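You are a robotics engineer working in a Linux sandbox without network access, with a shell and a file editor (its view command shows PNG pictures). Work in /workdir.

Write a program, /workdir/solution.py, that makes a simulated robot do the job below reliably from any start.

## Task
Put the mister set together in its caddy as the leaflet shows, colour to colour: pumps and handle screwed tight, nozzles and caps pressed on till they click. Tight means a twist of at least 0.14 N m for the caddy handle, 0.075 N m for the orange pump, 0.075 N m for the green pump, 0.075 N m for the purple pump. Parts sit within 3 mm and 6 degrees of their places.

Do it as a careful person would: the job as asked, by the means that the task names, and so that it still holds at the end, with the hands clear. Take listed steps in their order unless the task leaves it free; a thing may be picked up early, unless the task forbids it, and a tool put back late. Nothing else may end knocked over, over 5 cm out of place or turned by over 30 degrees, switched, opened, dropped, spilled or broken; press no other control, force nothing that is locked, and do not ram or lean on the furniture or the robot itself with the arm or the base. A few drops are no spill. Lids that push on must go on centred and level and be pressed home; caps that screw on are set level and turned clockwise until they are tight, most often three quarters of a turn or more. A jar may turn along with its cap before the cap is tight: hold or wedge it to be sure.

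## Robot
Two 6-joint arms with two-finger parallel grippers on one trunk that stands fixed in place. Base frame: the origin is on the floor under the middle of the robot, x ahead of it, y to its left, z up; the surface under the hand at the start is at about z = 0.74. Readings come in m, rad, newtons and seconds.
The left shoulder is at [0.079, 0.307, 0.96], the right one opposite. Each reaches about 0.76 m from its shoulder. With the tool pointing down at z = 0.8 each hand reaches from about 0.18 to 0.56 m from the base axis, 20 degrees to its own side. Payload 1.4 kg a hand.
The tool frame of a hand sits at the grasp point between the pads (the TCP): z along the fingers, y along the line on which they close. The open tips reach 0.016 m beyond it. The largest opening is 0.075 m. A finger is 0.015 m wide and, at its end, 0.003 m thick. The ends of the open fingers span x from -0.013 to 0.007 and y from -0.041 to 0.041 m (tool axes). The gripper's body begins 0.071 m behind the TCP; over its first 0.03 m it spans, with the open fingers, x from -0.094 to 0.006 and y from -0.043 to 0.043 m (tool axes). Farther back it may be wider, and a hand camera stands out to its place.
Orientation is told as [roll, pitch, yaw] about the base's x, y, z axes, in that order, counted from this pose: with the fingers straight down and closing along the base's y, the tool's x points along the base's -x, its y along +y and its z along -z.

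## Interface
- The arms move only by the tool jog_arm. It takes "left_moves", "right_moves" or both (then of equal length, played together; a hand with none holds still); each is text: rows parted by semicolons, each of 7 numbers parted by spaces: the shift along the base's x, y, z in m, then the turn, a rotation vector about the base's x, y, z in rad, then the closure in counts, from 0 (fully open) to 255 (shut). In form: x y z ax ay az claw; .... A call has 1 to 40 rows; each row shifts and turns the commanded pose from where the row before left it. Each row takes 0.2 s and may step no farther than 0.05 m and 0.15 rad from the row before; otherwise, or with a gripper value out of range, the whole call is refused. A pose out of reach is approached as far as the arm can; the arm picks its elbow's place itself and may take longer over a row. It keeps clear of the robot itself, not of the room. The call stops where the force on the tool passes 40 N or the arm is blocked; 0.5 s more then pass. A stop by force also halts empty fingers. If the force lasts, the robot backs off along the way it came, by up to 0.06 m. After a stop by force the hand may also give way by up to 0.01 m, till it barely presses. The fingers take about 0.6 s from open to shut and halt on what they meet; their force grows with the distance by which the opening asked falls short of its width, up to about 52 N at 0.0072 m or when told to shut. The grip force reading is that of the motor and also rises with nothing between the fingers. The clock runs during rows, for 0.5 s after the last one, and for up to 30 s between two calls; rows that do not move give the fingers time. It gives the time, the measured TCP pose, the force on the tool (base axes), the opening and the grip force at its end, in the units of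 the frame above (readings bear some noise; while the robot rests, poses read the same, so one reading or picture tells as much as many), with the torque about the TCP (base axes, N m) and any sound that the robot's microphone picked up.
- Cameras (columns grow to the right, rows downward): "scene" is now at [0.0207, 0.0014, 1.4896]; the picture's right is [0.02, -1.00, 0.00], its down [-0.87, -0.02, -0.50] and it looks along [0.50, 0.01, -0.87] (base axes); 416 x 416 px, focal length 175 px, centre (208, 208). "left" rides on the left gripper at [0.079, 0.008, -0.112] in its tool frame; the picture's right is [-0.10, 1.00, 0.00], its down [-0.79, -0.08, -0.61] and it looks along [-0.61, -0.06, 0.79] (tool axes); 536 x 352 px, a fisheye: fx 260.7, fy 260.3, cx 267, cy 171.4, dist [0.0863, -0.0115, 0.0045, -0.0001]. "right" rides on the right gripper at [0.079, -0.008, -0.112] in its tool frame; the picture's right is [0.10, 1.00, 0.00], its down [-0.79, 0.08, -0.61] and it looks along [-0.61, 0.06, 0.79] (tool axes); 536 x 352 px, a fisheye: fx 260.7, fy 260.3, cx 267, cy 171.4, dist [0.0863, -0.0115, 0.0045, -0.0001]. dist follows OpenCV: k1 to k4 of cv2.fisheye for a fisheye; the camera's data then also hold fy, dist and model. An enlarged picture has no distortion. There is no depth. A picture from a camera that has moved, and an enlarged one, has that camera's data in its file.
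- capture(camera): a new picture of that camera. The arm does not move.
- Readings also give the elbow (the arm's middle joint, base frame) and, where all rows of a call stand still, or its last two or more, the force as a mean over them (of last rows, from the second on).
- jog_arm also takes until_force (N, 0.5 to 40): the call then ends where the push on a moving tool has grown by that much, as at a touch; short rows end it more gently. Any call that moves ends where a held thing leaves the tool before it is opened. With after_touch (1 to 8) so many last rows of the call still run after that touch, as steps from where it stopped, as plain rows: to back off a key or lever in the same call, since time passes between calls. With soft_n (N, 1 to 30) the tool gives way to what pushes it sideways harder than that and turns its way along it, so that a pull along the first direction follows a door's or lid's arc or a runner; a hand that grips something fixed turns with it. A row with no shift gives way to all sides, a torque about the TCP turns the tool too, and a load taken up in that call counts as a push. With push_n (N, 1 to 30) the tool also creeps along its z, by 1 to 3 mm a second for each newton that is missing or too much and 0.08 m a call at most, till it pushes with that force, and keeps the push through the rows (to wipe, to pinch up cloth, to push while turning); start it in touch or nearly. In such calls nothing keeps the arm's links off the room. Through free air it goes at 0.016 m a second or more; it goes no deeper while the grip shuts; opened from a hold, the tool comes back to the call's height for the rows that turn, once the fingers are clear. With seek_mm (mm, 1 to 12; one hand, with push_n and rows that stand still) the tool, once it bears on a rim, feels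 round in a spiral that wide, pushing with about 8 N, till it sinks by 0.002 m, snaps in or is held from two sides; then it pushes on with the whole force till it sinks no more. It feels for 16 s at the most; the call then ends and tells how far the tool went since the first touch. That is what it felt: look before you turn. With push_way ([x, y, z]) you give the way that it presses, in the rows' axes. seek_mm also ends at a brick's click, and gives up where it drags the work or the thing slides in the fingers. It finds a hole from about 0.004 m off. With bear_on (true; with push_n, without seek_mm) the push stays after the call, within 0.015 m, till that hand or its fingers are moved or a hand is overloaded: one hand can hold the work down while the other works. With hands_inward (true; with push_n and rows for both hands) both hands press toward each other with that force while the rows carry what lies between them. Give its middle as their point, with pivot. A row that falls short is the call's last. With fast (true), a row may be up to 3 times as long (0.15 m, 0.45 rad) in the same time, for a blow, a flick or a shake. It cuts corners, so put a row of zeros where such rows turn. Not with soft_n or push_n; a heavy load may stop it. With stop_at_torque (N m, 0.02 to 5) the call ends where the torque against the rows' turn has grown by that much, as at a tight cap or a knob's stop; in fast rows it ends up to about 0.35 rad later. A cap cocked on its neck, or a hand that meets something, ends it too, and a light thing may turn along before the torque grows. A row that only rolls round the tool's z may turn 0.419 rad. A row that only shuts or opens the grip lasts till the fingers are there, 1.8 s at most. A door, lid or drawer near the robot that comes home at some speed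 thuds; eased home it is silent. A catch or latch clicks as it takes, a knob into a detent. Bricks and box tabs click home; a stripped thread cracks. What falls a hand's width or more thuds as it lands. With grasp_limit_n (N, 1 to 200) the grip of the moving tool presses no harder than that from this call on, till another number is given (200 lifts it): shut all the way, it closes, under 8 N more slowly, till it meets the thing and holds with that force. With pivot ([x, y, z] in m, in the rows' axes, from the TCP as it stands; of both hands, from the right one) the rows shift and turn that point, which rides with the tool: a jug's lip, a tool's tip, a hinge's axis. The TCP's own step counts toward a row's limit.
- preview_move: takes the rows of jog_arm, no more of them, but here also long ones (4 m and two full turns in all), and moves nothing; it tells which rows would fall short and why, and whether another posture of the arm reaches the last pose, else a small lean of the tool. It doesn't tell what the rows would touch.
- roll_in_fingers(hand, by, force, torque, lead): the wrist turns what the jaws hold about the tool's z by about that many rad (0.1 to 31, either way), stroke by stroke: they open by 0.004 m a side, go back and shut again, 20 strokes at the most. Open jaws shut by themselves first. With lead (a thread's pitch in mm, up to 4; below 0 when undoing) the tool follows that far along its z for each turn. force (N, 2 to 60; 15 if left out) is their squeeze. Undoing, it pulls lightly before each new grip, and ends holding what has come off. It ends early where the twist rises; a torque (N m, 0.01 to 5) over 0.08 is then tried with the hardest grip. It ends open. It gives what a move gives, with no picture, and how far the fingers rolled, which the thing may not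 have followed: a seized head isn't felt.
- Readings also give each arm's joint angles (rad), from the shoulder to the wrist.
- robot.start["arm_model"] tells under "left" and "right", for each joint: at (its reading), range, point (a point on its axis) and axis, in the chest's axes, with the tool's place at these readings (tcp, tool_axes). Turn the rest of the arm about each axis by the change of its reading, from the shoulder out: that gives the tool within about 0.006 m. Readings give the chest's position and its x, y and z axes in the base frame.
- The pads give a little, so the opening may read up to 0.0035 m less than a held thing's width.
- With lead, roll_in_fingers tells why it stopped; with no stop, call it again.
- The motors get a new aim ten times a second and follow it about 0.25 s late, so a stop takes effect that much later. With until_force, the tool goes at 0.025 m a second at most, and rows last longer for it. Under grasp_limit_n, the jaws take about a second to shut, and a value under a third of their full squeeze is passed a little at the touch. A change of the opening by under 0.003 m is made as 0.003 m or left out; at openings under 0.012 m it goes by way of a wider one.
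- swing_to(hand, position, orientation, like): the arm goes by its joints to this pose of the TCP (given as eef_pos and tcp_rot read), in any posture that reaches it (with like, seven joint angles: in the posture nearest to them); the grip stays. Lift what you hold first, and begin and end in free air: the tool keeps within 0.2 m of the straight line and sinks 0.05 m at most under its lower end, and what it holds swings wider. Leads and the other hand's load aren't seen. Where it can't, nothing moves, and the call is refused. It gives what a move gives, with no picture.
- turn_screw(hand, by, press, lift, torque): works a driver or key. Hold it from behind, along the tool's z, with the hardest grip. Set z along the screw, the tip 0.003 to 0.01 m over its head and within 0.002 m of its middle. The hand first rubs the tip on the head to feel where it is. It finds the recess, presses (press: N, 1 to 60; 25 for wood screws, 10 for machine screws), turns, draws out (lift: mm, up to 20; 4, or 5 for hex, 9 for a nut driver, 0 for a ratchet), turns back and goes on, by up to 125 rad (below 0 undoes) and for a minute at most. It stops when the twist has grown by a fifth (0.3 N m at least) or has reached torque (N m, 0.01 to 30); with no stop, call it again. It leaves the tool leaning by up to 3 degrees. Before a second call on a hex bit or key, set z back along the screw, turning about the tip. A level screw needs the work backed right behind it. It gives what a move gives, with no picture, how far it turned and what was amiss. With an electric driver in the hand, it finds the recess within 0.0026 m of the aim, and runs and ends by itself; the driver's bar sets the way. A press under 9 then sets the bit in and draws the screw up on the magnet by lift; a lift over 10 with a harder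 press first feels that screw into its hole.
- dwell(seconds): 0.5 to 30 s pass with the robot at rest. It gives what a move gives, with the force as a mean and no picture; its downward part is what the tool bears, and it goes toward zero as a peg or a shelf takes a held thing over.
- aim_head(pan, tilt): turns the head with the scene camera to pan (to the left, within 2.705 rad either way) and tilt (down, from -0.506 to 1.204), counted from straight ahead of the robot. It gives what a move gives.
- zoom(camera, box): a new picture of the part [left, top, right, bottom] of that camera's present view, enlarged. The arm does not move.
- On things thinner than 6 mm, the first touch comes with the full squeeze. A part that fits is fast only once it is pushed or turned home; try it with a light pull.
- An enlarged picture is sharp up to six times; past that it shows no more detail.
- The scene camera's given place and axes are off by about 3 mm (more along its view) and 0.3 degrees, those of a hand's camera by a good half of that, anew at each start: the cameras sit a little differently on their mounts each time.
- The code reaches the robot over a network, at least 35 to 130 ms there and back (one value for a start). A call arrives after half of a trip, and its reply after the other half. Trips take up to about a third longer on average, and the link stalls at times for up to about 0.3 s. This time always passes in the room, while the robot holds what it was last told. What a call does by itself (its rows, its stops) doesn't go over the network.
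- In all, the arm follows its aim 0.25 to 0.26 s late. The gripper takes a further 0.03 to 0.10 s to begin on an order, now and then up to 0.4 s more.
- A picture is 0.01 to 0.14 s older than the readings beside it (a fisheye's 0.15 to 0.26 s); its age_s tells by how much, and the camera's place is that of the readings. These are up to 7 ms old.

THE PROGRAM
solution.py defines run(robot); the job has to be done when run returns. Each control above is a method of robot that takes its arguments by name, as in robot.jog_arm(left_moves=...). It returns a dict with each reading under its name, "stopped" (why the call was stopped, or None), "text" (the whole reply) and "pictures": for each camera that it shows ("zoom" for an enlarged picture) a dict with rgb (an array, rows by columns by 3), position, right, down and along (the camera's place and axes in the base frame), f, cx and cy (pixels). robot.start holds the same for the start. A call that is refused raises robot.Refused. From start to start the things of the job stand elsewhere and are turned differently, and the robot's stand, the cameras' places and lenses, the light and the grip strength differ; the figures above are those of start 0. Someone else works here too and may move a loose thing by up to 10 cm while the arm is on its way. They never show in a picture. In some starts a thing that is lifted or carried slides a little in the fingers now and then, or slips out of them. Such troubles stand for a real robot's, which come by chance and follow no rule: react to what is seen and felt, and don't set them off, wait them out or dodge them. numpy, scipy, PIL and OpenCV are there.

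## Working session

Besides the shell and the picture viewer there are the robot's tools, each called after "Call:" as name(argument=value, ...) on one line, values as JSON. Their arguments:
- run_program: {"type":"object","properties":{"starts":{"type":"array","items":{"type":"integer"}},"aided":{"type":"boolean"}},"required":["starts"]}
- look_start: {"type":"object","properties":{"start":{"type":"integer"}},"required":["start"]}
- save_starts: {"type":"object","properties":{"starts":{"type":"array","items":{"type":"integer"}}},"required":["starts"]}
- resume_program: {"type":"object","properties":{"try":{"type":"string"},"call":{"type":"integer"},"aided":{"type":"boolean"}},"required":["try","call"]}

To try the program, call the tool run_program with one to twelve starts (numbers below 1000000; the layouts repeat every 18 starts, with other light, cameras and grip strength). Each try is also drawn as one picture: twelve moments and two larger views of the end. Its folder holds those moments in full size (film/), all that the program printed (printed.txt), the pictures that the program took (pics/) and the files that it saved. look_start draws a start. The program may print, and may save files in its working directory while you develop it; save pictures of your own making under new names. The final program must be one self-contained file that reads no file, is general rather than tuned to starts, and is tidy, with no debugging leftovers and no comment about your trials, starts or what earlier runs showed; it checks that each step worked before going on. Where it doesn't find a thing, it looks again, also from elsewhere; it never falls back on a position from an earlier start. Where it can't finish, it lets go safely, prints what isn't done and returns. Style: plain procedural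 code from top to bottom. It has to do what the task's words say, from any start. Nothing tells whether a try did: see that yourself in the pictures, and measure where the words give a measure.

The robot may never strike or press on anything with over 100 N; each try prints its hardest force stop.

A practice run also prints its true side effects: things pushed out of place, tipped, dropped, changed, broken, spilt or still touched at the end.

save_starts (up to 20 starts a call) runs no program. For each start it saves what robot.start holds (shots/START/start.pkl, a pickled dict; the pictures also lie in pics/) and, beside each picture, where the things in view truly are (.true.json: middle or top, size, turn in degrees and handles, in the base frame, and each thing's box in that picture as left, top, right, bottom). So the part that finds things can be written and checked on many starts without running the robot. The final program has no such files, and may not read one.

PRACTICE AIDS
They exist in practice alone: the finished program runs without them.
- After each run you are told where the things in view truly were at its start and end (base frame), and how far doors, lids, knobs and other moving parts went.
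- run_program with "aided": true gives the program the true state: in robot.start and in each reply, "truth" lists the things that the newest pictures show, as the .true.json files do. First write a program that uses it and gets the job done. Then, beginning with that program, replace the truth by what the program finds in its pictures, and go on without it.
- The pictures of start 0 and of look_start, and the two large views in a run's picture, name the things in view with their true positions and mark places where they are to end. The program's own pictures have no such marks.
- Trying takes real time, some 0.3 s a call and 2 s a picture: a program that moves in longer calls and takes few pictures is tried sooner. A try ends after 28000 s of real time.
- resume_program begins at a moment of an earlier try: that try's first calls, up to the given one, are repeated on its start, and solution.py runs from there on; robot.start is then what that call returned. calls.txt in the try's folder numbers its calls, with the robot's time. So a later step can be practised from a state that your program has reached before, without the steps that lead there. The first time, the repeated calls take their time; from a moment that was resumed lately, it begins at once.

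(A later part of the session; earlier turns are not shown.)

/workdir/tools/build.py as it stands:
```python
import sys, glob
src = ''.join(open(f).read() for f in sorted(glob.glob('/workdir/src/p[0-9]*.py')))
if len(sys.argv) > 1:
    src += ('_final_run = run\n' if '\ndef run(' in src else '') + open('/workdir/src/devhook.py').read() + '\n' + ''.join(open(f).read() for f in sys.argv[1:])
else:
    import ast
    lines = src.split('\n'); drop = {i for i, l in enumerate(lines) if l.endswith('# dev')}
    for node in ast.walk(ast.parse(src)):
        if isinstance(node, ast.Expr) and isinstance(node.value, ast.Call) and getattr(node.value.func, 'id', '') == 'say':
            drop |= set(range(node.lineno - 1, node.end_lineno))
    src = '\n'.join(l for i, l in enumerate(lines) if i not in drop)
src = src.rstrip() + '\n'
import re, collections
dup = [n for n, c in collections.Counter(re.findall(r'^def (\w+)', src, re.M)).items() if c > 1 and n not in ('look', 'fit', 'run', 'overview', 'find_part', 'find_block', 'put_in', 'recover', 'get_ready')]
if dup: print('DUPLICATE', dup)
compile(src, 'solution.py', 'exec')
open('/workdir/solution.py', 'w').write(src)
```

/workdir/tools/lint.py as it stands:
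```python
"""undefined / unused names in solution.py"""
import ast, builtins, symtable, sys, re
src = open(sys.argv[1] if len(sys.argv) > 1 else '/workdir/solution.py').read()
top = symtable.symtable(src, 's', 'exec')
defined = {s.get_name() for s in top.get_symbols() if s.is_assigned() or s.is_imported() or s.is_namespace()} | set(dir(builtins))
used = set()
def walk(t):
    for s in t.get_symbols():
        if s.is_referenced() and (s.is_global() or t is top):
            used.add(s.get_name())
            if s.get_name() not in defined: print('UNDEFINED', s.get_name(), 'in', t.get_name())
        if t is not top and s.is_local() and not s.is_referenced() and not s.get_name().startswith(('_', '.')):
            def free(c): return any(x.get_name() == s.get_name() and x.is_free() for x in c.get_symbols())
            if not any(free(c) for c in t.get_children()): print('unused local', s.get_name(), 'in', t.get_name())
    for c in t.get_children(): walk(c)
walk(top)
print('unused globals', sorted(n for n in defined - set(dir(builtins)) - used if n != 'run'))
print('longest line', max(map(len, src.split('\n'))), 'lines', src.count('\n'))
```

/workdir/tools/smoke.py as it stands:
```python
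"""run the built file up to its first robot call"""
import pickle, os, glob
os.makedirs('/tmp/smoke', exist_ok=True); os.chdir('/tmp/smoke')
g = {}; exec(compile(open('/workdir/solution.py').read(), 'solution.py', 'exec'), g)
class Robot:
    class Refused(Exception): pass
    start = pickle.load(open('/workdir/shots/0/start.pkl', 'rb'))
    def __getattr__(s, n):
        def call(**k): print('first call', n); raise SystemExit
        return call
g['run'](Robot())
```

```bash
cd /workdir && ls && diff -rq src src_bak_058 | head; wc -l src/p*.py
```

```text
exp
pics
runs
shots
solution.py
src
src_bak_039
src_bak_040
src_bak_042
src_bak_043
src_bak_044
src_bak_046
src_bak_050
src_bak_052
src_bak_053
src_bak_057
src_bak_058
start0
tmp
tools
   236 src/p1_geometry.py
   166 src/p2_motion.py
   145 src/p3_shapes.py
   195 src/p4_vision.py
    88 src/p5_calibration.py
   156 src/p6_planning.py
   501 src/p7_survey.py
   455 src/p8_handling.py
   583 src/p9_assembly.py
  2525 total
```

```bash
cd /workdir && python3 tools/build.py && python3 tools/lint.py | grep -v "unused local"; OMP_NUM_THREADS=1 python3 tools/smoke.py | tail -5; wc solution.py; grep -n "truth\|open(\|pickle\|\.save\|imwrite\|dev\b" solution.py | head
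```

```text
unused globals []
longest line 140 lines 2502
first call jog_arm
  2502  16518 125706 solution.py
```

```bash
cd /workdir && sed -n 1,560p solution.py
```

```text
"""Put the mister set together in its caddy, in the order of the leaflet.

Lengths are in metres and poses are 4 x 4 matrices. A part's pose has its origin at the part's foot and its z along
the part's axis. "Motor" angles are those that the robot reads; "link" angles include the calibrated errors.
"""
import itertools

import cv2
import numpy as np
from scipy.optimize import least_squares
from scipy.spatial.transform import Rotation

HANDS = ('left', 'right')
COLOURS = ('orange', 'green', 'purple')
MM = 0.001
UP = np.array([0.0, 0.0, 1.0])
FINGERS_DOWN = np.diag([-1.0, 1.0, -1.0, 1.0])

world = {}   # the robot, its last reading, the table and its map
arms = {}    # for each hand: kinematics, calibration, command, grip and load
things = {}  # for each name: kind, colour, pose and state


class Trouble(Exception):
    """A step did not go as it should."""


class Stopped(Trouble):
    """The robot ended a move early."""


class Cramped(Trouble):
    """There is no room for a hand near a point."""


# ---------------------------------------------------------------- poses

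def shift(vector):
    pose = np.eye(4)
    pose[:3, 3] = vector
    return pose


def turn(vector):
    pose = np.eye(4)
    pose[:3, :3] = cv2.Rodrigues(np.asarray(vector, float))[0]
    return pose


def nudge(six):
    """The pose given by a shift and a rotation vector."""
    return shift(six[:3]) @ turn(six[3:])


def rotation_vector(pose):
    return Rotation.from_matrix(pose[..., :3, :3]).as_rotvec()


def six_of(pose):
    return np.concatenate([pose[..., :3, 3], rotation_vector(pose)], axis=-1)


def inverse(pose):
    return np.linalg.inv(pose)


def apply(pose, points):
    return np.asarray(points) @ pose[:3, :3].T + pose[:3, 3]


def unit(vector):
    return vector / np.maximum(length(vector), 1e-12)[..., None]


def length(vector):
    return np.linalg.norm(vector, axis=-1)


def angle_between(a, b):
    return float(np.arctan2(length(np.cross(a, b)), np.dot(a, b)))


def swing(a, b):
    """The shortest turn that takes direction a to direction b."""
    axis = np.cross(a, b)
    if length(axis) < 1e-9:
        axis = np.cross(a, [0.6, 0.8, 0.0])
    return turn(unit(axis) * angle_between(a, b))


def about(point, motion):
    return shift(point) @ motion @ shift(-np.asarray(point))


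def heading(vector):
    return float(np.arctan2(vector[1], vector[0]))


def level(yaw):
    return np.array([np.cos(yaw), np.sin(yaw), 0.0])


def tool_pose(position, yaw, tilt=0.0):
    """Fingers down, leaning towards yaw by tilt; the jaws close level and the camera is on the side away from yaw."""
    return shift(position) @ turn(UP * yaw) @ turn([0, -tilt, 0]) @ FINGERS_DOWN


def is_lying(pose):
    return abs(pose[2, 2]) < 0.8


def between(a, b, share):
    pose = turn(rotation_vector(b @ inverse(a)) * share) @ a
    pose[:3, 3] = a[:3, 3] + (b[:3, 3] - a[:3, 3]) * share
    return pose


# ---------------------------------------------------------------- arm kinematics

JOINTS = [0, 1, 3, 4, 5, 6]
SQUARE = np.array([0, 0, np.pi / 2, np.pi / 2, np.pi / 2, 0])
MOST_DISPLACEMENT = 0.148


def build_arm(start, hand):
    model = start['arm_model'][hand]
    chest = np.array(start['chest position'])
    point = np.array(model['point'])[JOINTS] + chest
    axis = unit(np.array(model['axis'])[JOINTS])
    twist = np.zeros((6, 4, 4))
    for i in range(6):
        twist[i, :3, :3] = np.cross(np.eye(3), axis[i])
        twist[i, :3, 3] = np.cross(point[i], axis[i])
    tool = shift(np.array(model['tcp']) + chest)
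    tool[:3, :3] = Rotation.from_matrix(np.array(model['tool_axes']).T).as_matrix()
    arm = dict(at=np.array(model['at'])[JOINTS], range=np.array(model['range'])[JOINTS], point=point, axis=axis,
               twist=twist, tool=tool)
    arm['square'] = chain(arm, SQUARE)
    upper, fore = np.diff(arm['square'][1][1:4], axis=0)
    arm['straight'] = SQUARE[2] - angle_between(upper * [1, 0, 1], fore * [1, 0, 1])
    return arm


def chain(arm, q):
    """The tool's pose and the joints' points and axes at the angles q, which may be a stack."""
    q = np.asarray(q)
    pose = np.broadcast_to(np.eye(4), q.shape[:-1] + (4, 4))
    points, axes = [], []
    for i, twist in enumerate(arm['twist']):
        points.append(pose[..., :3, :3] @ arm['point'][i] + pose[..., :3, 3])
        axes.append(pose[..., :3, :3] @ arm['axis'][i])
        angle = (q[..., i] - arm['at'][i])[..., None, None]
        pose = pose @ (np.eye(4) + np.sin(angle) * twist + (1 - np.cos(angle)) * (twist @ twist))
    return pose @ arm['tool'], np.stack(points, -2), np.stack(axes, -2)


def jacobian(points, axes, point):
    """For each joint, the shift of a point and the turn that one rad of that joint gives."""
    return np.concatenate([np.cross(axes, point[..., None, :] - points), axes], -1)


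def room_of(arm, q):
    """How far (rad) angles stay from every limit, the straight elbow included."""
    limits = np.minimum(q - arm['range'][:, 0], arm['range'][:, 1] - q).min(-1)
    return np.minimum(limits, (q[..., 2] - arm['straight']) / 2 - 0.03)


def link_angles(arm, pose):
    """The elbow-up angles for a pose or a stack of poses, and their room to the limits."""
    tool, point, axis = arm['square']
    wrist_in_tool = apply(inverse(tool), [point[5, 0], point[5, 1], point[4, 2]])
    wrist = pose[..., :3, :3] @ wrist_in_tool + pose[..., :3, 3] - point[0]
    azimuth = np.arctan2(wrist[..., 1], wrist[..., 0])
    out = np.stack([np.cos(azimuth), np.sin(azimuth), 0 * azimuth], -1)
    along = pose[..., :3, 2]
    side = np.arcsin(np.clip((along * np.cross(UP, out)).sum(-1), -1, 1))
    pitch = np.arctan2((along * out).sum(-1), -along[..., 2])
    shoulder, upper, fore, drop = point[1] - point[0], point[2] - point[1], point[3] - point[2], point[3, 2] - point[4, 2]
    a, b = np.hypot(upper[0], upper[2]), np.hypot(fore[0], fore[2])
    r = length(wrist[..., :2]) - drop * np.sin(pitch) - shoulder[0]
    z = wrist[..., 2] + drop * np.cos(pitch) - shoulder[2]
    span, lean = np.hypot(r, z), np.arctan2(r, z)
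    at_shoulder = np.arccos(np.clip((a * a + span * span - b * b) / (2 * a * span), -1, 1))
    at_wrist = np.arccos(np.clip((b * b + span * span - a * a) / (2 * b * span), -1, 1))
    q2 = lean - at_shoulder - np.arctan2(upper[0], upper[2])
    q3 = lean + at_wrist - np.arctan2(fore[0], fore[2]) + np.pi / 2 - q2
    x0 = -(np.cos(pitch)[..., None] * out + np.sin(pitch)[..., None] * UP)
    roll = np.arctan2((np.cross(x0, pose[..., :3, 0]) * along).sum(-1), (x0 * pose[..., :3, 0]).sum(-1))
    q = np.stack([azimuth * np.sign(axis[0, 2]), q2, q3, np.pi - pitch - q2 - q3,
                  np.pi / 2 + side * np.sign(axis[4, 0]), -roll * np.sign(axis[5, 2])], -1)
    return q, np.minimum(room_of(arm, q), np.where(span < a + b, 1.0, a + b - span - 0.03))


def weight_torque(pose, points, axes):
    """Roughly the torque (N m) of the arm's own weight on each joint."""
    torque = np.zeros(axes.shape[:-1])
    centres = [(points[..., i, :] + points[..., i + 1, :]) / 2 for i in (1, 2, 3)]
    centres.append(points[..., 5, :] + 0.02 * pose[..., :3, 2])
    for centre, weight, joints in zip(centres, (14.0, 10.0, 8.0, 8.0), (2, 3, 4, 6)):
        lever = centre[..., None, :] - points[..., :joints, :]
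        torque[..., :joints] += weight * (lever[..., 0] * axes[..., :joints, 1] - lever[..., 1] * axes[..., :joints, 0])
    return torque


def joint_error(arm, q, slack, errors):
    """Link angles less motor angles: fixed offsets, sag under weight, play on the side that slack tells, and angles
    that displace the tool as if the arm's base had moved, as far as the joints can."""
    pose, points, axes = chain(arm, q)
    slope = jacobian(points, axes, pose[..., :3, 3])
    move = errors[24:27] + np.cross(errors[27:30], pose[..., :3, 3] - arm['point'][0])
    move = np.concatenate(np.broadcast_arrays(move, errors[27:30]), -1)
    angles = np.linalg.solve(slope @ slope.swapaxes(-1, -2) + 1e-9 * np.eye(6), slope @ move[..., None])[..., 0]
    angles /= np.maximum(np.abs(angles).max(-1, keepdims=True) / MOST_DISPLACEMENT, 1)
    return errors[:6] + errors[6:12] * weight_torque(pose, points, axes) - errors[12:18] * slack + angles


def motor_angles(hand, pose):
    """The motor angles that truly bring the tool to a pose, and their room to the limits."""
    arm = arms[hand]
    q, room = link_angles(arm, pose)
    motor = q
    for _ in range(4):
        motor = q - joint_error(arm, motor, 0.0, arm['errors'])
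    return motor, np.minimum(room, room_of(arm, motor))


def tool_at(hand, q, slack=0.0, errors=None):
    """Where the tool truly is at these motor angles."""
    arm = arms[hand]
    return chain(arm, q + joint_error(arm, q, slack, arm['errors'] if errors is None else errors))[0]


def tool_now(hand):
    return tool_at(hand, arms[hand]['q'], arms[hand]['slack'])


# ---------------------------------------------------------------- readings and motion

STIFFNESS = np.array([80.0, 80.0, 80.0, 10.5, 10.0, 10.0])         # N m per rad of each joint's servo
FRICTION_BAND = np.array([3.5, 11.0, 9.5, 6.0, 5.0, 6.0]) / 1000   # rad by which a moving joint trails its command
PLAY = 0.003
FULL_OPENING = 0.075


def read_pose(reading, hand):
    pose = shift(reading[hand + '_eef_pos'])
    pose[:3, :3] = Rotation.from_euler('xyz', reading[hand + '_tcp_rot']).as_matrix()
    return pose @ FINGERS_DOWN


def take_reading(reading):
    """Keep a reply: the motor angles, sharpened by the tool's pose, and the side on which each joint's play lies."""
    world['reading'] = reading
    for hand, arm in arms.items():
        q = np.array(reading[hand + '_joint angles'])[JOINTS]
        (pose, points, axes), seen = chain(arm, q), read_pose(reading, hand)
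        weight = np.array([10.0, 10.0, 10.0, 2.0, 2.0, 2.0])
        gap = np.r_[seen[:3, 3] - pose[:3, 3], rotation_vector(seen @ inverse(pose))] * weight
        slope = jacobian(points, axes, pose[:3, 3]) * weight
        q = q + np.linalg.solve(slope @ slope.T + np.eye(6), slope @ gap)
        arm['slack'] = np.clip(arm['slack'] + (q - arm.get('q', q)) / PLAY, -1, 1)
        arm['q'] = q
        arm['width'] = reading[hand + '_gripper_width']
        if arm['load']:
            things[arm['load']]['pose'] = tool_now(hand) @ arm['hold']
            arm['lost'] |= 'left the tool' in reading['text']
            arm['snapped'] |= 'snap' in reading['text'] or 'click' in reading['text']
    return reading


def relax(hand):
    """Set the command to where the arm is, after a move that ended early."""
    arm = arms[hand]
    arm['aim'] = np.clip(arm['q'], arm['range'][:, 0] + 0.02, arm['range'][:, 1] - 0.02)
    pose = arm['command'] = chain(arm, arm['aim'])[0]
    angles = Rotation.from_matrix((pose @ FINGERS_DOWN)[:3, :3]).as_euler('xyz')
    take_reading(world['robot'].swing_to(hand=hand, position=pose[:3, 3].tolist(), orientation=angles.tolist(),
                                         like=np.insert(arm['aim'], 2, 0.0).tolist()))


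def send(hand, aims, **options):
    """Command a list of motor angles, a row for each, splitting steps that would be too long."""
    arm = arms[hand]
    points = [arm['aim']]
    for aim in np.clip(aims, arm['range'][:, 0] + 0.012, arm['range'][:, 1] - 0.012):
        ends = chain(arm, np.array([points[-1], aim]))[0]
        size = max(length(ends[1, :3, 3] - ends[0, :3, 3]) / 0.044, length(rotation_vector(ends[1] @ inverse(ends[0]))) / 0.135,
                   np.abs(aim - points[-1]).max() / 0.2)
        points.extend(np.linspace(points[-1], aim, int(size) + 2)[1:])
    rows = []
    for pose in chain(arm, np.array(points[1:]))[0]:
        # The robot rounds its rows, so each row makes up for what the last one left over.
        move = np.round(pose[:3, 3] - arm['command'][:3, 3], 4)
        spin = np.round(rotation_vector(pose @ inverse(arm['command'])), 4)
        arm['command'] = shift(move) @ about(arm['command'][:3, 3], turn(spin)) @ arm['command']
        rows.append('%.4f %.4f %.4f %.4f %.4f %.4f %d' % (*move, *spin, arm['claw']))
    for first in range(0, len(rows), 40):
        reading = take_reading(world['robot'].jog_arm(**{hand + '_moves': ';'.join(rows[first:first + 40])}, **options))
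        if reading['stopped'] or hand + ' hand out of reach' in reading['text']:
            relax(hand)
            raise Stopped('the %s arm stopped: %s' % (hand, reading['stopped'] or 'out of reach'), reading)
    arm['aim'] = np.array(points[-1])
    return reading


def follow(hand, path, pace=1.0, learn=True, extra=0.0):
    """Move smoothly through motor angles, leading each joint by its friction. Pace 1 is about 0.17 m a second."""
    arm = arms[hand]
    corners = np.vstack([arm['q'], path])
    fine = np.vstack([np.linspace(a, b, 8, endpoint=False) for a, b in zip(corners, corners[1:])] + [corners[-1]])
    poses = chain(arm, fine)[0]
    cost = np.maximum(length(np.diff(poses[:, :3, 3], axis=0)) / 0.036,
                      length(rotation_vector(poses[1:] @ inverse(poses[:-1]))) / 0.115) / pace
    run_length = np.r_[0, np.cumsum(cost + 1e-9)]
    count = int(np.ceil(run_length[-1]))
    speeds = np.ones(1) if count < 2 else np.r_[0.5, np.ones(count - 1), 0.5, 0.2]
    marks = np.cumsum(speeds) / speeds.sum() * run_length[-1]
    points = np.array([np.interp(marks, run_length, fine[:, j]) for j in range(6)]).T
    way = np.clip(np.diff(np.vstack([arm['q'], points]), axis=0) / (0.001 * speeds[:, None]), -1, 1)
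    before = arm['q']
    reading = send(hand, points + arm['band'] * way - arm['bias'] + extra)
    if learn:
        miss = np.clip(arm['q'] - points[-1], -0.02, 0.02) * (np.abs(arm['q'] - before) > 0.01) * (np.abs(way[-1]) == 1)
        arm['bias'] = arm['bias'] + 0.25 * miss
        arm['band'] = np.clip(arm['band'] - 0.1 * miss * way[-1], 0.4 * FRICTION_BAND, 2.5 * FRICTION_BAND)
    return reading


def line(hand, start, goal):
    """Motor angles along the straight line between two poses."""
    count = int(max(length(goal[:3, 3] - start[:3, 3]) / 0.012, length(rotation_vector(goal @ inverse(start))) / 0.08)) + 1
    return motor_angles(hand, np.array([between(start, goal, (k + 1) / count) for k in range(count)]))


def glide(hand, goal, pace=0.5, **options):
    """Move the tool along a straight line to a pose."""
    path, room = line(hand, tool_now(hand), goal)
    if room[-1] < -0.035:
        raise Trouble('a pose is out of reach of the %s arm' % hand)
    return follow(hand, path, pace, **options)


def rest(hand, rows=1, **options):
    return send(hand, [arms[hand]['aim']] * rows, **options)


def open_to(hand, width):
    arms[hand]['claw'] = int(np.clip(round(255 * (1 - width / FULL_OPENING)), 0, 255))
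    rest(hand, 2)


def shut_on(hand, span):
    """Whether the fingers stand as far apart as they would on something of this width."""
    return abs(arms[hand]['width'] + 1.5 * MM - span) < 4.5 * MM


def squeeze(hand, force, span=None):
    """Shut the fingers with a limited force. Tells whether they stop at the width that is expected."""
    arms[hand]['claw'] = 255
    rest(hand, 4, grasp_limit_n=force)
    if span and not shut_on(hand, span):
        rest(hand, 4)
    return not span or shut_on(hand, span)


def descent(hand, goal, drop):
    """Motor angles straight down to a pose, 3 mm apart."""
    heights = np.linspace(drop, 0, int(round(drop / (3 * MM))) + 1)
    return motor_angles(hand, np.array([shift(UP * height) @ goal for height in heights]))[0]


def lead_down(hand, goal):
    """By how much the command must lead the joints against their friction on the way down to a pose."""
    path = descent(hand, goal, 12 * MM)
    return FRICTION_BAND * np.clip((path[-1] - path[0]) / 0.004, -1, 1) * [0, 1, 1, 1, 0, 0]


def plunge(hand, goal, drop, lead):
    """Rise above a pose and come straight down to it without a halt, so that no joint sticks."""
    path = descent(hand, goal, drop)
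    return send(hand, [path[0] - lead, path[0] - lead, path[0] + lead / 2, *(path[1:] + lead)])


def bearing(hand, q, point, force):
    """By how much the command must lead the motor angles q for a point of the tool to bear down with a force."""
    torque = jacobian(*chain(arms[hand], q)[1:], apply(tool_at(hand, q), point))[:, :3] @ (-UP * force)
    return torque * (1 / STIFFNESS + arms[hand]['errors'][6:12])


def sink(hand, depth, point, force):
    """Go on straight down from where the command stands, then bear down with a force at a point of the tool."""
    arm = arms[hand]
    start = tool_now(hand)
    depths = np.linspace(0, depth, int(abs(depth) / (2.5 * MM)) + 2)
    path = motor_angles(hand, np.array([shift(-UP * d) @ start for d in depths]))[0]
    aims = arm['aim'] + path[1:] - path[0]
    load = bearing(hand, path[-1], point, force)
    return send(hand, [*aims, *np.linspace(aims[-1], aims[-1] + load, int(force / 3) + 2)[1:]])


# ---------------------------------------------------------------- shapes

# Round parts, in mm: the profile as (height, radius), the rims that show as lines, the heights of the coloured
# stretch, and the tilts (degrees) at which the part can rest on the table, the usual one first.
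SHAPES = {
    'bottle': dict(profile=[(0, 16.3), (1.7, 17.8), (63.5, 17.8), (68.4, 16.2), (72, 12), (72, 8.6), (81, 8.6), (83.7, 7.6)],
                   rims=[(83.7, 6.5)], coloured=(2, 68), tilts=(0, 90)),
    'cap': dict(profile=[(0, 13.45), (25.35, 13.45), (27.85, 12.55)], rims=[(0, 10.5)], coloured=(0, 28), tilts=(0, 90, 180)),
    'nozzle': dict(profile=[(0, 6.93), (12.85, 6.93), (13.45, 6.75)], rims=[], coloured=(0, 14), tilts=(0, 90, 180)),
    'pump': dict(profile=[(1, 1.5), (35.6, 1.5), (42.8, 3.9), (56, 3.9), (56, 13.45), (69.4, 13.45), (71, 13),
                          (71, 10.2), (78.4, 10.2), (78.4, 1.75), (86.9, 1.75)], rims=[], coloured=(56, 71), tilts=(90,)),
    'funnel': dict(profile=[(0, 3), (2, 4), (10.3, 4), (30.9, 18), (41, 18)], rims=[(41, 17)], coloured=(20, 41), tilts=(64, 180, 0)),
    'handle': dict(profile=[(0, 3), (2.3, 3), (2.3, 13), (3.3, 13), (10.2, 8.55), (15.3, 8.55), (15.3, 3.95), (119.2, 3.95),
                            (119.2, 8.6), (124.8, 14), (141.6, 14), (143.8, 12.8)], rims=[], coloured=(122.5, 143.5),
                   tilts=(0, 89.5, 180)),
}
for _shape in SHAPES.values():
    _shape.update(profile=np.array(_shape['profile']) * MM, rims=np.array(_shape['rims']).reshape(-1, 2) * MM,
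                  coloured=np.array(_shape['coloured']) * MM, tilts=np.radians(_shape['tilts']))
    _shape['height'], _shape['radius'] = _shape['profile'].max(0)
# The radius within which a part is white, so that it is lost against the table in an overexposed picture.
PALE = {'pump': 11 * MM}
# The radius of the opening in the foot of those parts whose outline does not tell one end from the other.
MOUTHS = {'nozzle': 2.9 * MM, 'cap': 10.5 * MM}

# Other things are sets of boxes, each with its middle and its half size.
BLOCKS = {kind: np.array(boxes).reshape(-1, 2, 3) * MM for kind, boxes in {
    'caddy': [(0, 0, 13, 76, 76, 13), (0, 0, 33, 3, 3, 7.5)],
    'rack': [(0, 0, 4, 40, 115, 4), (0, 0, 66, 23, 115, 4), (0, -109.5, 35, 23, 5.5, 27), (0, 109.5, 35, 23, 5.5, 27)],
    'leaflet': [(40, 0, 152, 40, 210, 152)]}.items()}
CADDY_HALF, CADDY_TOP = 76 * MM, 26 * MM
SOCKETS = {'orange': (39 * MM, 39 * MM), 'green': (39 * MM, -39 * MM), 'purple': (-39 * MM, -39 * MM)}
FUNNEL_HOLE = (-39 * MM, 39 * MM)
RING_RADIUS, RING_TOP, HOLE_RADIUS = 25.4 * MM, CADDY_TOP + 0.6 * MM, 4.9 * MM
DISC_RADIUS, DISC_TOP = 14 * MM, CADDY_TOP + 2.4 * MM
RACK_PLATE, RACK_TOP, RACK_HOLES, FUNNEL_IN_RACK = 8 * MM, 70 * MM, np.array([-78, -26, 26, 78]) * MM, 53 * MM
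LEAFLET_LEAN = 0.5
LEAFLET_COLUMNS, LEAFLET_ROWS = np.array([-201, -67, 67, 201]) * MM, np.array([0, 96, 185, 273]) * MM
CORNERS = np.array(list(itertools.product((-1, 1), repeat=3)))

FINGER_TIP = 16 * MM
# A finger's section at heights above the grasp point: its back and front along the tool's x, and its thickness.
FINGER = np.array([(-16, -12, 4, 3), (0, -26, 5, 5), (12, -38, 5, 7), (48, -85, 6, 20), (66, -90, 6, 26)]) * MM


def new_thing(kind, pose, colour=None, boxes=None):
    """A loose thing, with the middle and the radius of a ball that holds it."""
    boxes = BLOCKS.get(kind, boxes)
    if boxes is None:
        middle, extent = UP * SHAPES[kind]['height'] / 2, np.hypot(SHAPES[kind]['height'] / 2, SHAPES[kind]['radius'])
    else:
        low, high = (boxes[:, 0] - boxes[:, 1]).min(0), (boxes[:, 0] + boxes[:, 1]).max(0)
        middle, extent = (low + high) / 2, length(high - low) / 2
    return dict(kind=kind, pose=pose, colour=colour, boxes=boxes, middle=middle, extent=extent, state='loose')


def middle_of(thing):
    return apply(thing['pose'], thing['middle'])


def coloured_axis(kind, pose, count=1):
    """Points along the axis of a part's coloured stretch."""
    return apply(pose, np.outer(np.linspace(*SHAPES[kind]['coloured'], 2 * count + 1)[1::2], UP))


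def others_than(*names):
    return [thing for name, thing in things.items() if name not in names]


def distance_to(thing, points):
    """Roughly the distance from points to a thing; below zero inside it."""
    local = apply(inverse(thing['pose']), points)
    if thing['boxes'] is not None:
        out = np.abs(local[..., None, :] - thing['boxes'][:, 0]) - thing['boxes'][:, 1]
        return (length(np.maximum(out, 0)) + np.minimum(out.max(-1), 0)).min(-1)
    profile = SHAPES[thing['kind']]['profile']
    z, r = local[..., 2], length(local[..., :2])
    best = np.full(z.shape, np.inf)
    for (z0, r0), (z1, r1) in zip(profile, profile[1:]):
        if z1 > z0:
            across, along = r - np.interp(z, [z0, z1], [r0, r1]), np.maximum(z0 - z, z - z1)
            best = np.minimum(best, np.where(along > 0, np.hypot(np.maximum(across, 0), along), across))
    return best


def behind_fingers(eye, points, width):
    """Which points the fingers hide, or nearly hide, from an eye; all in the tool's frame."""
    heights = np.arange(-FINGER_TIP - MM, 66 * MM, 1.5 * MM)
    share = (-heights - eye[2]) / np.maximum(points[:, 2:] - eye[2], 1e-6)
    x, y = (eye[i] + share * (points[:, i:i + 1] - eye[i]) for i in (0, 1))
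    back, front, thick = (np.interp(heights, FINGER[:, 0], FINGER[:, i]) for i in (1, 2, 3))
    out = np.abs(y) - width / 2
    return ((share < 1) & (x > back - MM) & (x < front + MM) & (out > -0.8 * MM) & (out < thick + 2 * MM)).any(1)


def ring(centre, radius, spacing):
    """Points on a level circle, and its tangents."""
    angle = np.linspace(0, 2 * np.pi, max(12, int(2 * np.pi * radius / spacing)), endpoint=False)
    out = np.c_[np.cos(angle), np.sin(angle), 0 * angle]
    return centre + radius * out, np.cross(UP, out)


def stroke(a, b, spacing):
    """Points on a straight stretch, and its tangents."""
    count = max(1, int(length(b - a) / spacing))
    return a + (np.arange(count)[:, None] + 0.5) / count * (b - a), np.tile(unit(b - a), (count, 1))


def block_lines(kind, spacing):
    """The lines by which a block is known."""
    if kind == 'leaflet':
        lines = [stroke(np.array([0, y, 0.01]), np.array([0, y, LEAFLET_ROWS[-1]]), 3 * spacing) for y in LEAFLET_COLUMNS]
        return lines + [stroke(np.array([0, -0.2, z]), np.array([0, 0.2, z]), 3 * spacing) for z in LEAFLET_ROWS]
    if kind == 'rack':
        edges = [(a, b) for a, b in itertools.combinations(CORNERS, 2) if (a != b).sum() == 1 and max(a[2], b[2]) > 0]
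        lines = [stroke(middle + a * half, middle + b * half, 2 * spacing) for middle, half in BLOCKS[kind][:2] for a, b in edges]
        return lines + [ring([0, y, RACK_TOP], 5 * MM, spacing) for y in RACK_HOLES]
    side = np.array([[CADDY_HALF, -0.8 * CADDY_HALF, CADDY_TOP], [CADDY_HALF, 0.8 * CADDY_HALF, CADDY_TOP]])
    lines = [stroke(*apply(turn(UP * quarter * np.pi / 2), side), 2 * spacing) for quarter in range(4)]
    lines += [ring([*place, RING_TOP], RING_RADIUS, spacing) for place in SOCKETS.values()]
    return lines + [ring([*FUNNEL_HOLE, CADDY_TOP], HOLE_RADIUS, spacing), ring(UP * DISC_TOP, DISC_RADIUS, spacing)]


def outline(kind, eye, spacing):
    """Points and tangents of the lines that a thing shows to an eye, all in the thing's own frame."""
    if kind in BLOCKS:
        return [np.vstack(column) for column in zip(*block_lines(kind, spacing))]
    profile = SHAPES[kind]['profile']
    lines = [ring(UP * z, r, spacing) for z, r in SHAPES[kind]['rims']]
    closed = np.vstack([[0, 0], profile, [profile[-1, 0], 0]])
    for before, (z, r), after in zip(closed, closed[1:], closed[2:]):
        points, tangents = ring(UP * z, r, spacing)
        sight = eye - points
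        facing = [(sight * (np.cross(tangents, UP) * dz - UP * dr)).sum(1) > 0 for dz, dr in ((z, r) - before, after - (z, r))]
        keep = facing[0] != facing[1]
        lines.append((points[keep], tangents[keep]))
    for (z0, r0), (z1, r1) in zip(profile, profile[1:]):
        if z1 - z0 > 1.5 * MM:
            cosine = (r0 + (r1 - r0) / (z1 - z0) * (eye[2] - z0)) / max(length(eye[:2]), 1e-6)
            for side in (-1, 1) if abs(cosine) < 1 else ():
                out = level(heading(eye) + side * np.arccos(cosine))
                lines.append(stroke(out * r0 + UP * z0, out * r1 + UP * z1, spacing * (3 if z1 - z0 > 0.08 else 1)))
    return [np.vstack(column) for column in zip(*lines)]


# ---------------------------------------------------------------- pictures and fitting shapes to them

SIGHT_STEPS = np.r_[np.arange(1.2, 30, 1.2), np.arange(30, 180, 3.0), np.arange(180, 400, 10.0)] * MM


def camera_pose(picture):
    pose = shift(picture['position'])
    pose[:3, :3] = Rotation.from_matrix(np.array([picture['right'], picture['down'], picture['along']]).T).as_matrix()
    return pose


def camera_now(camera):
    if camera == 'scene':
        return world['scene fix'] @ camera_pose(world['lens']['scene'])
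    return tool_now(camera) @ arms[camera]['mount'] @ nudge(arms[camera]['errors'][18:24])
```

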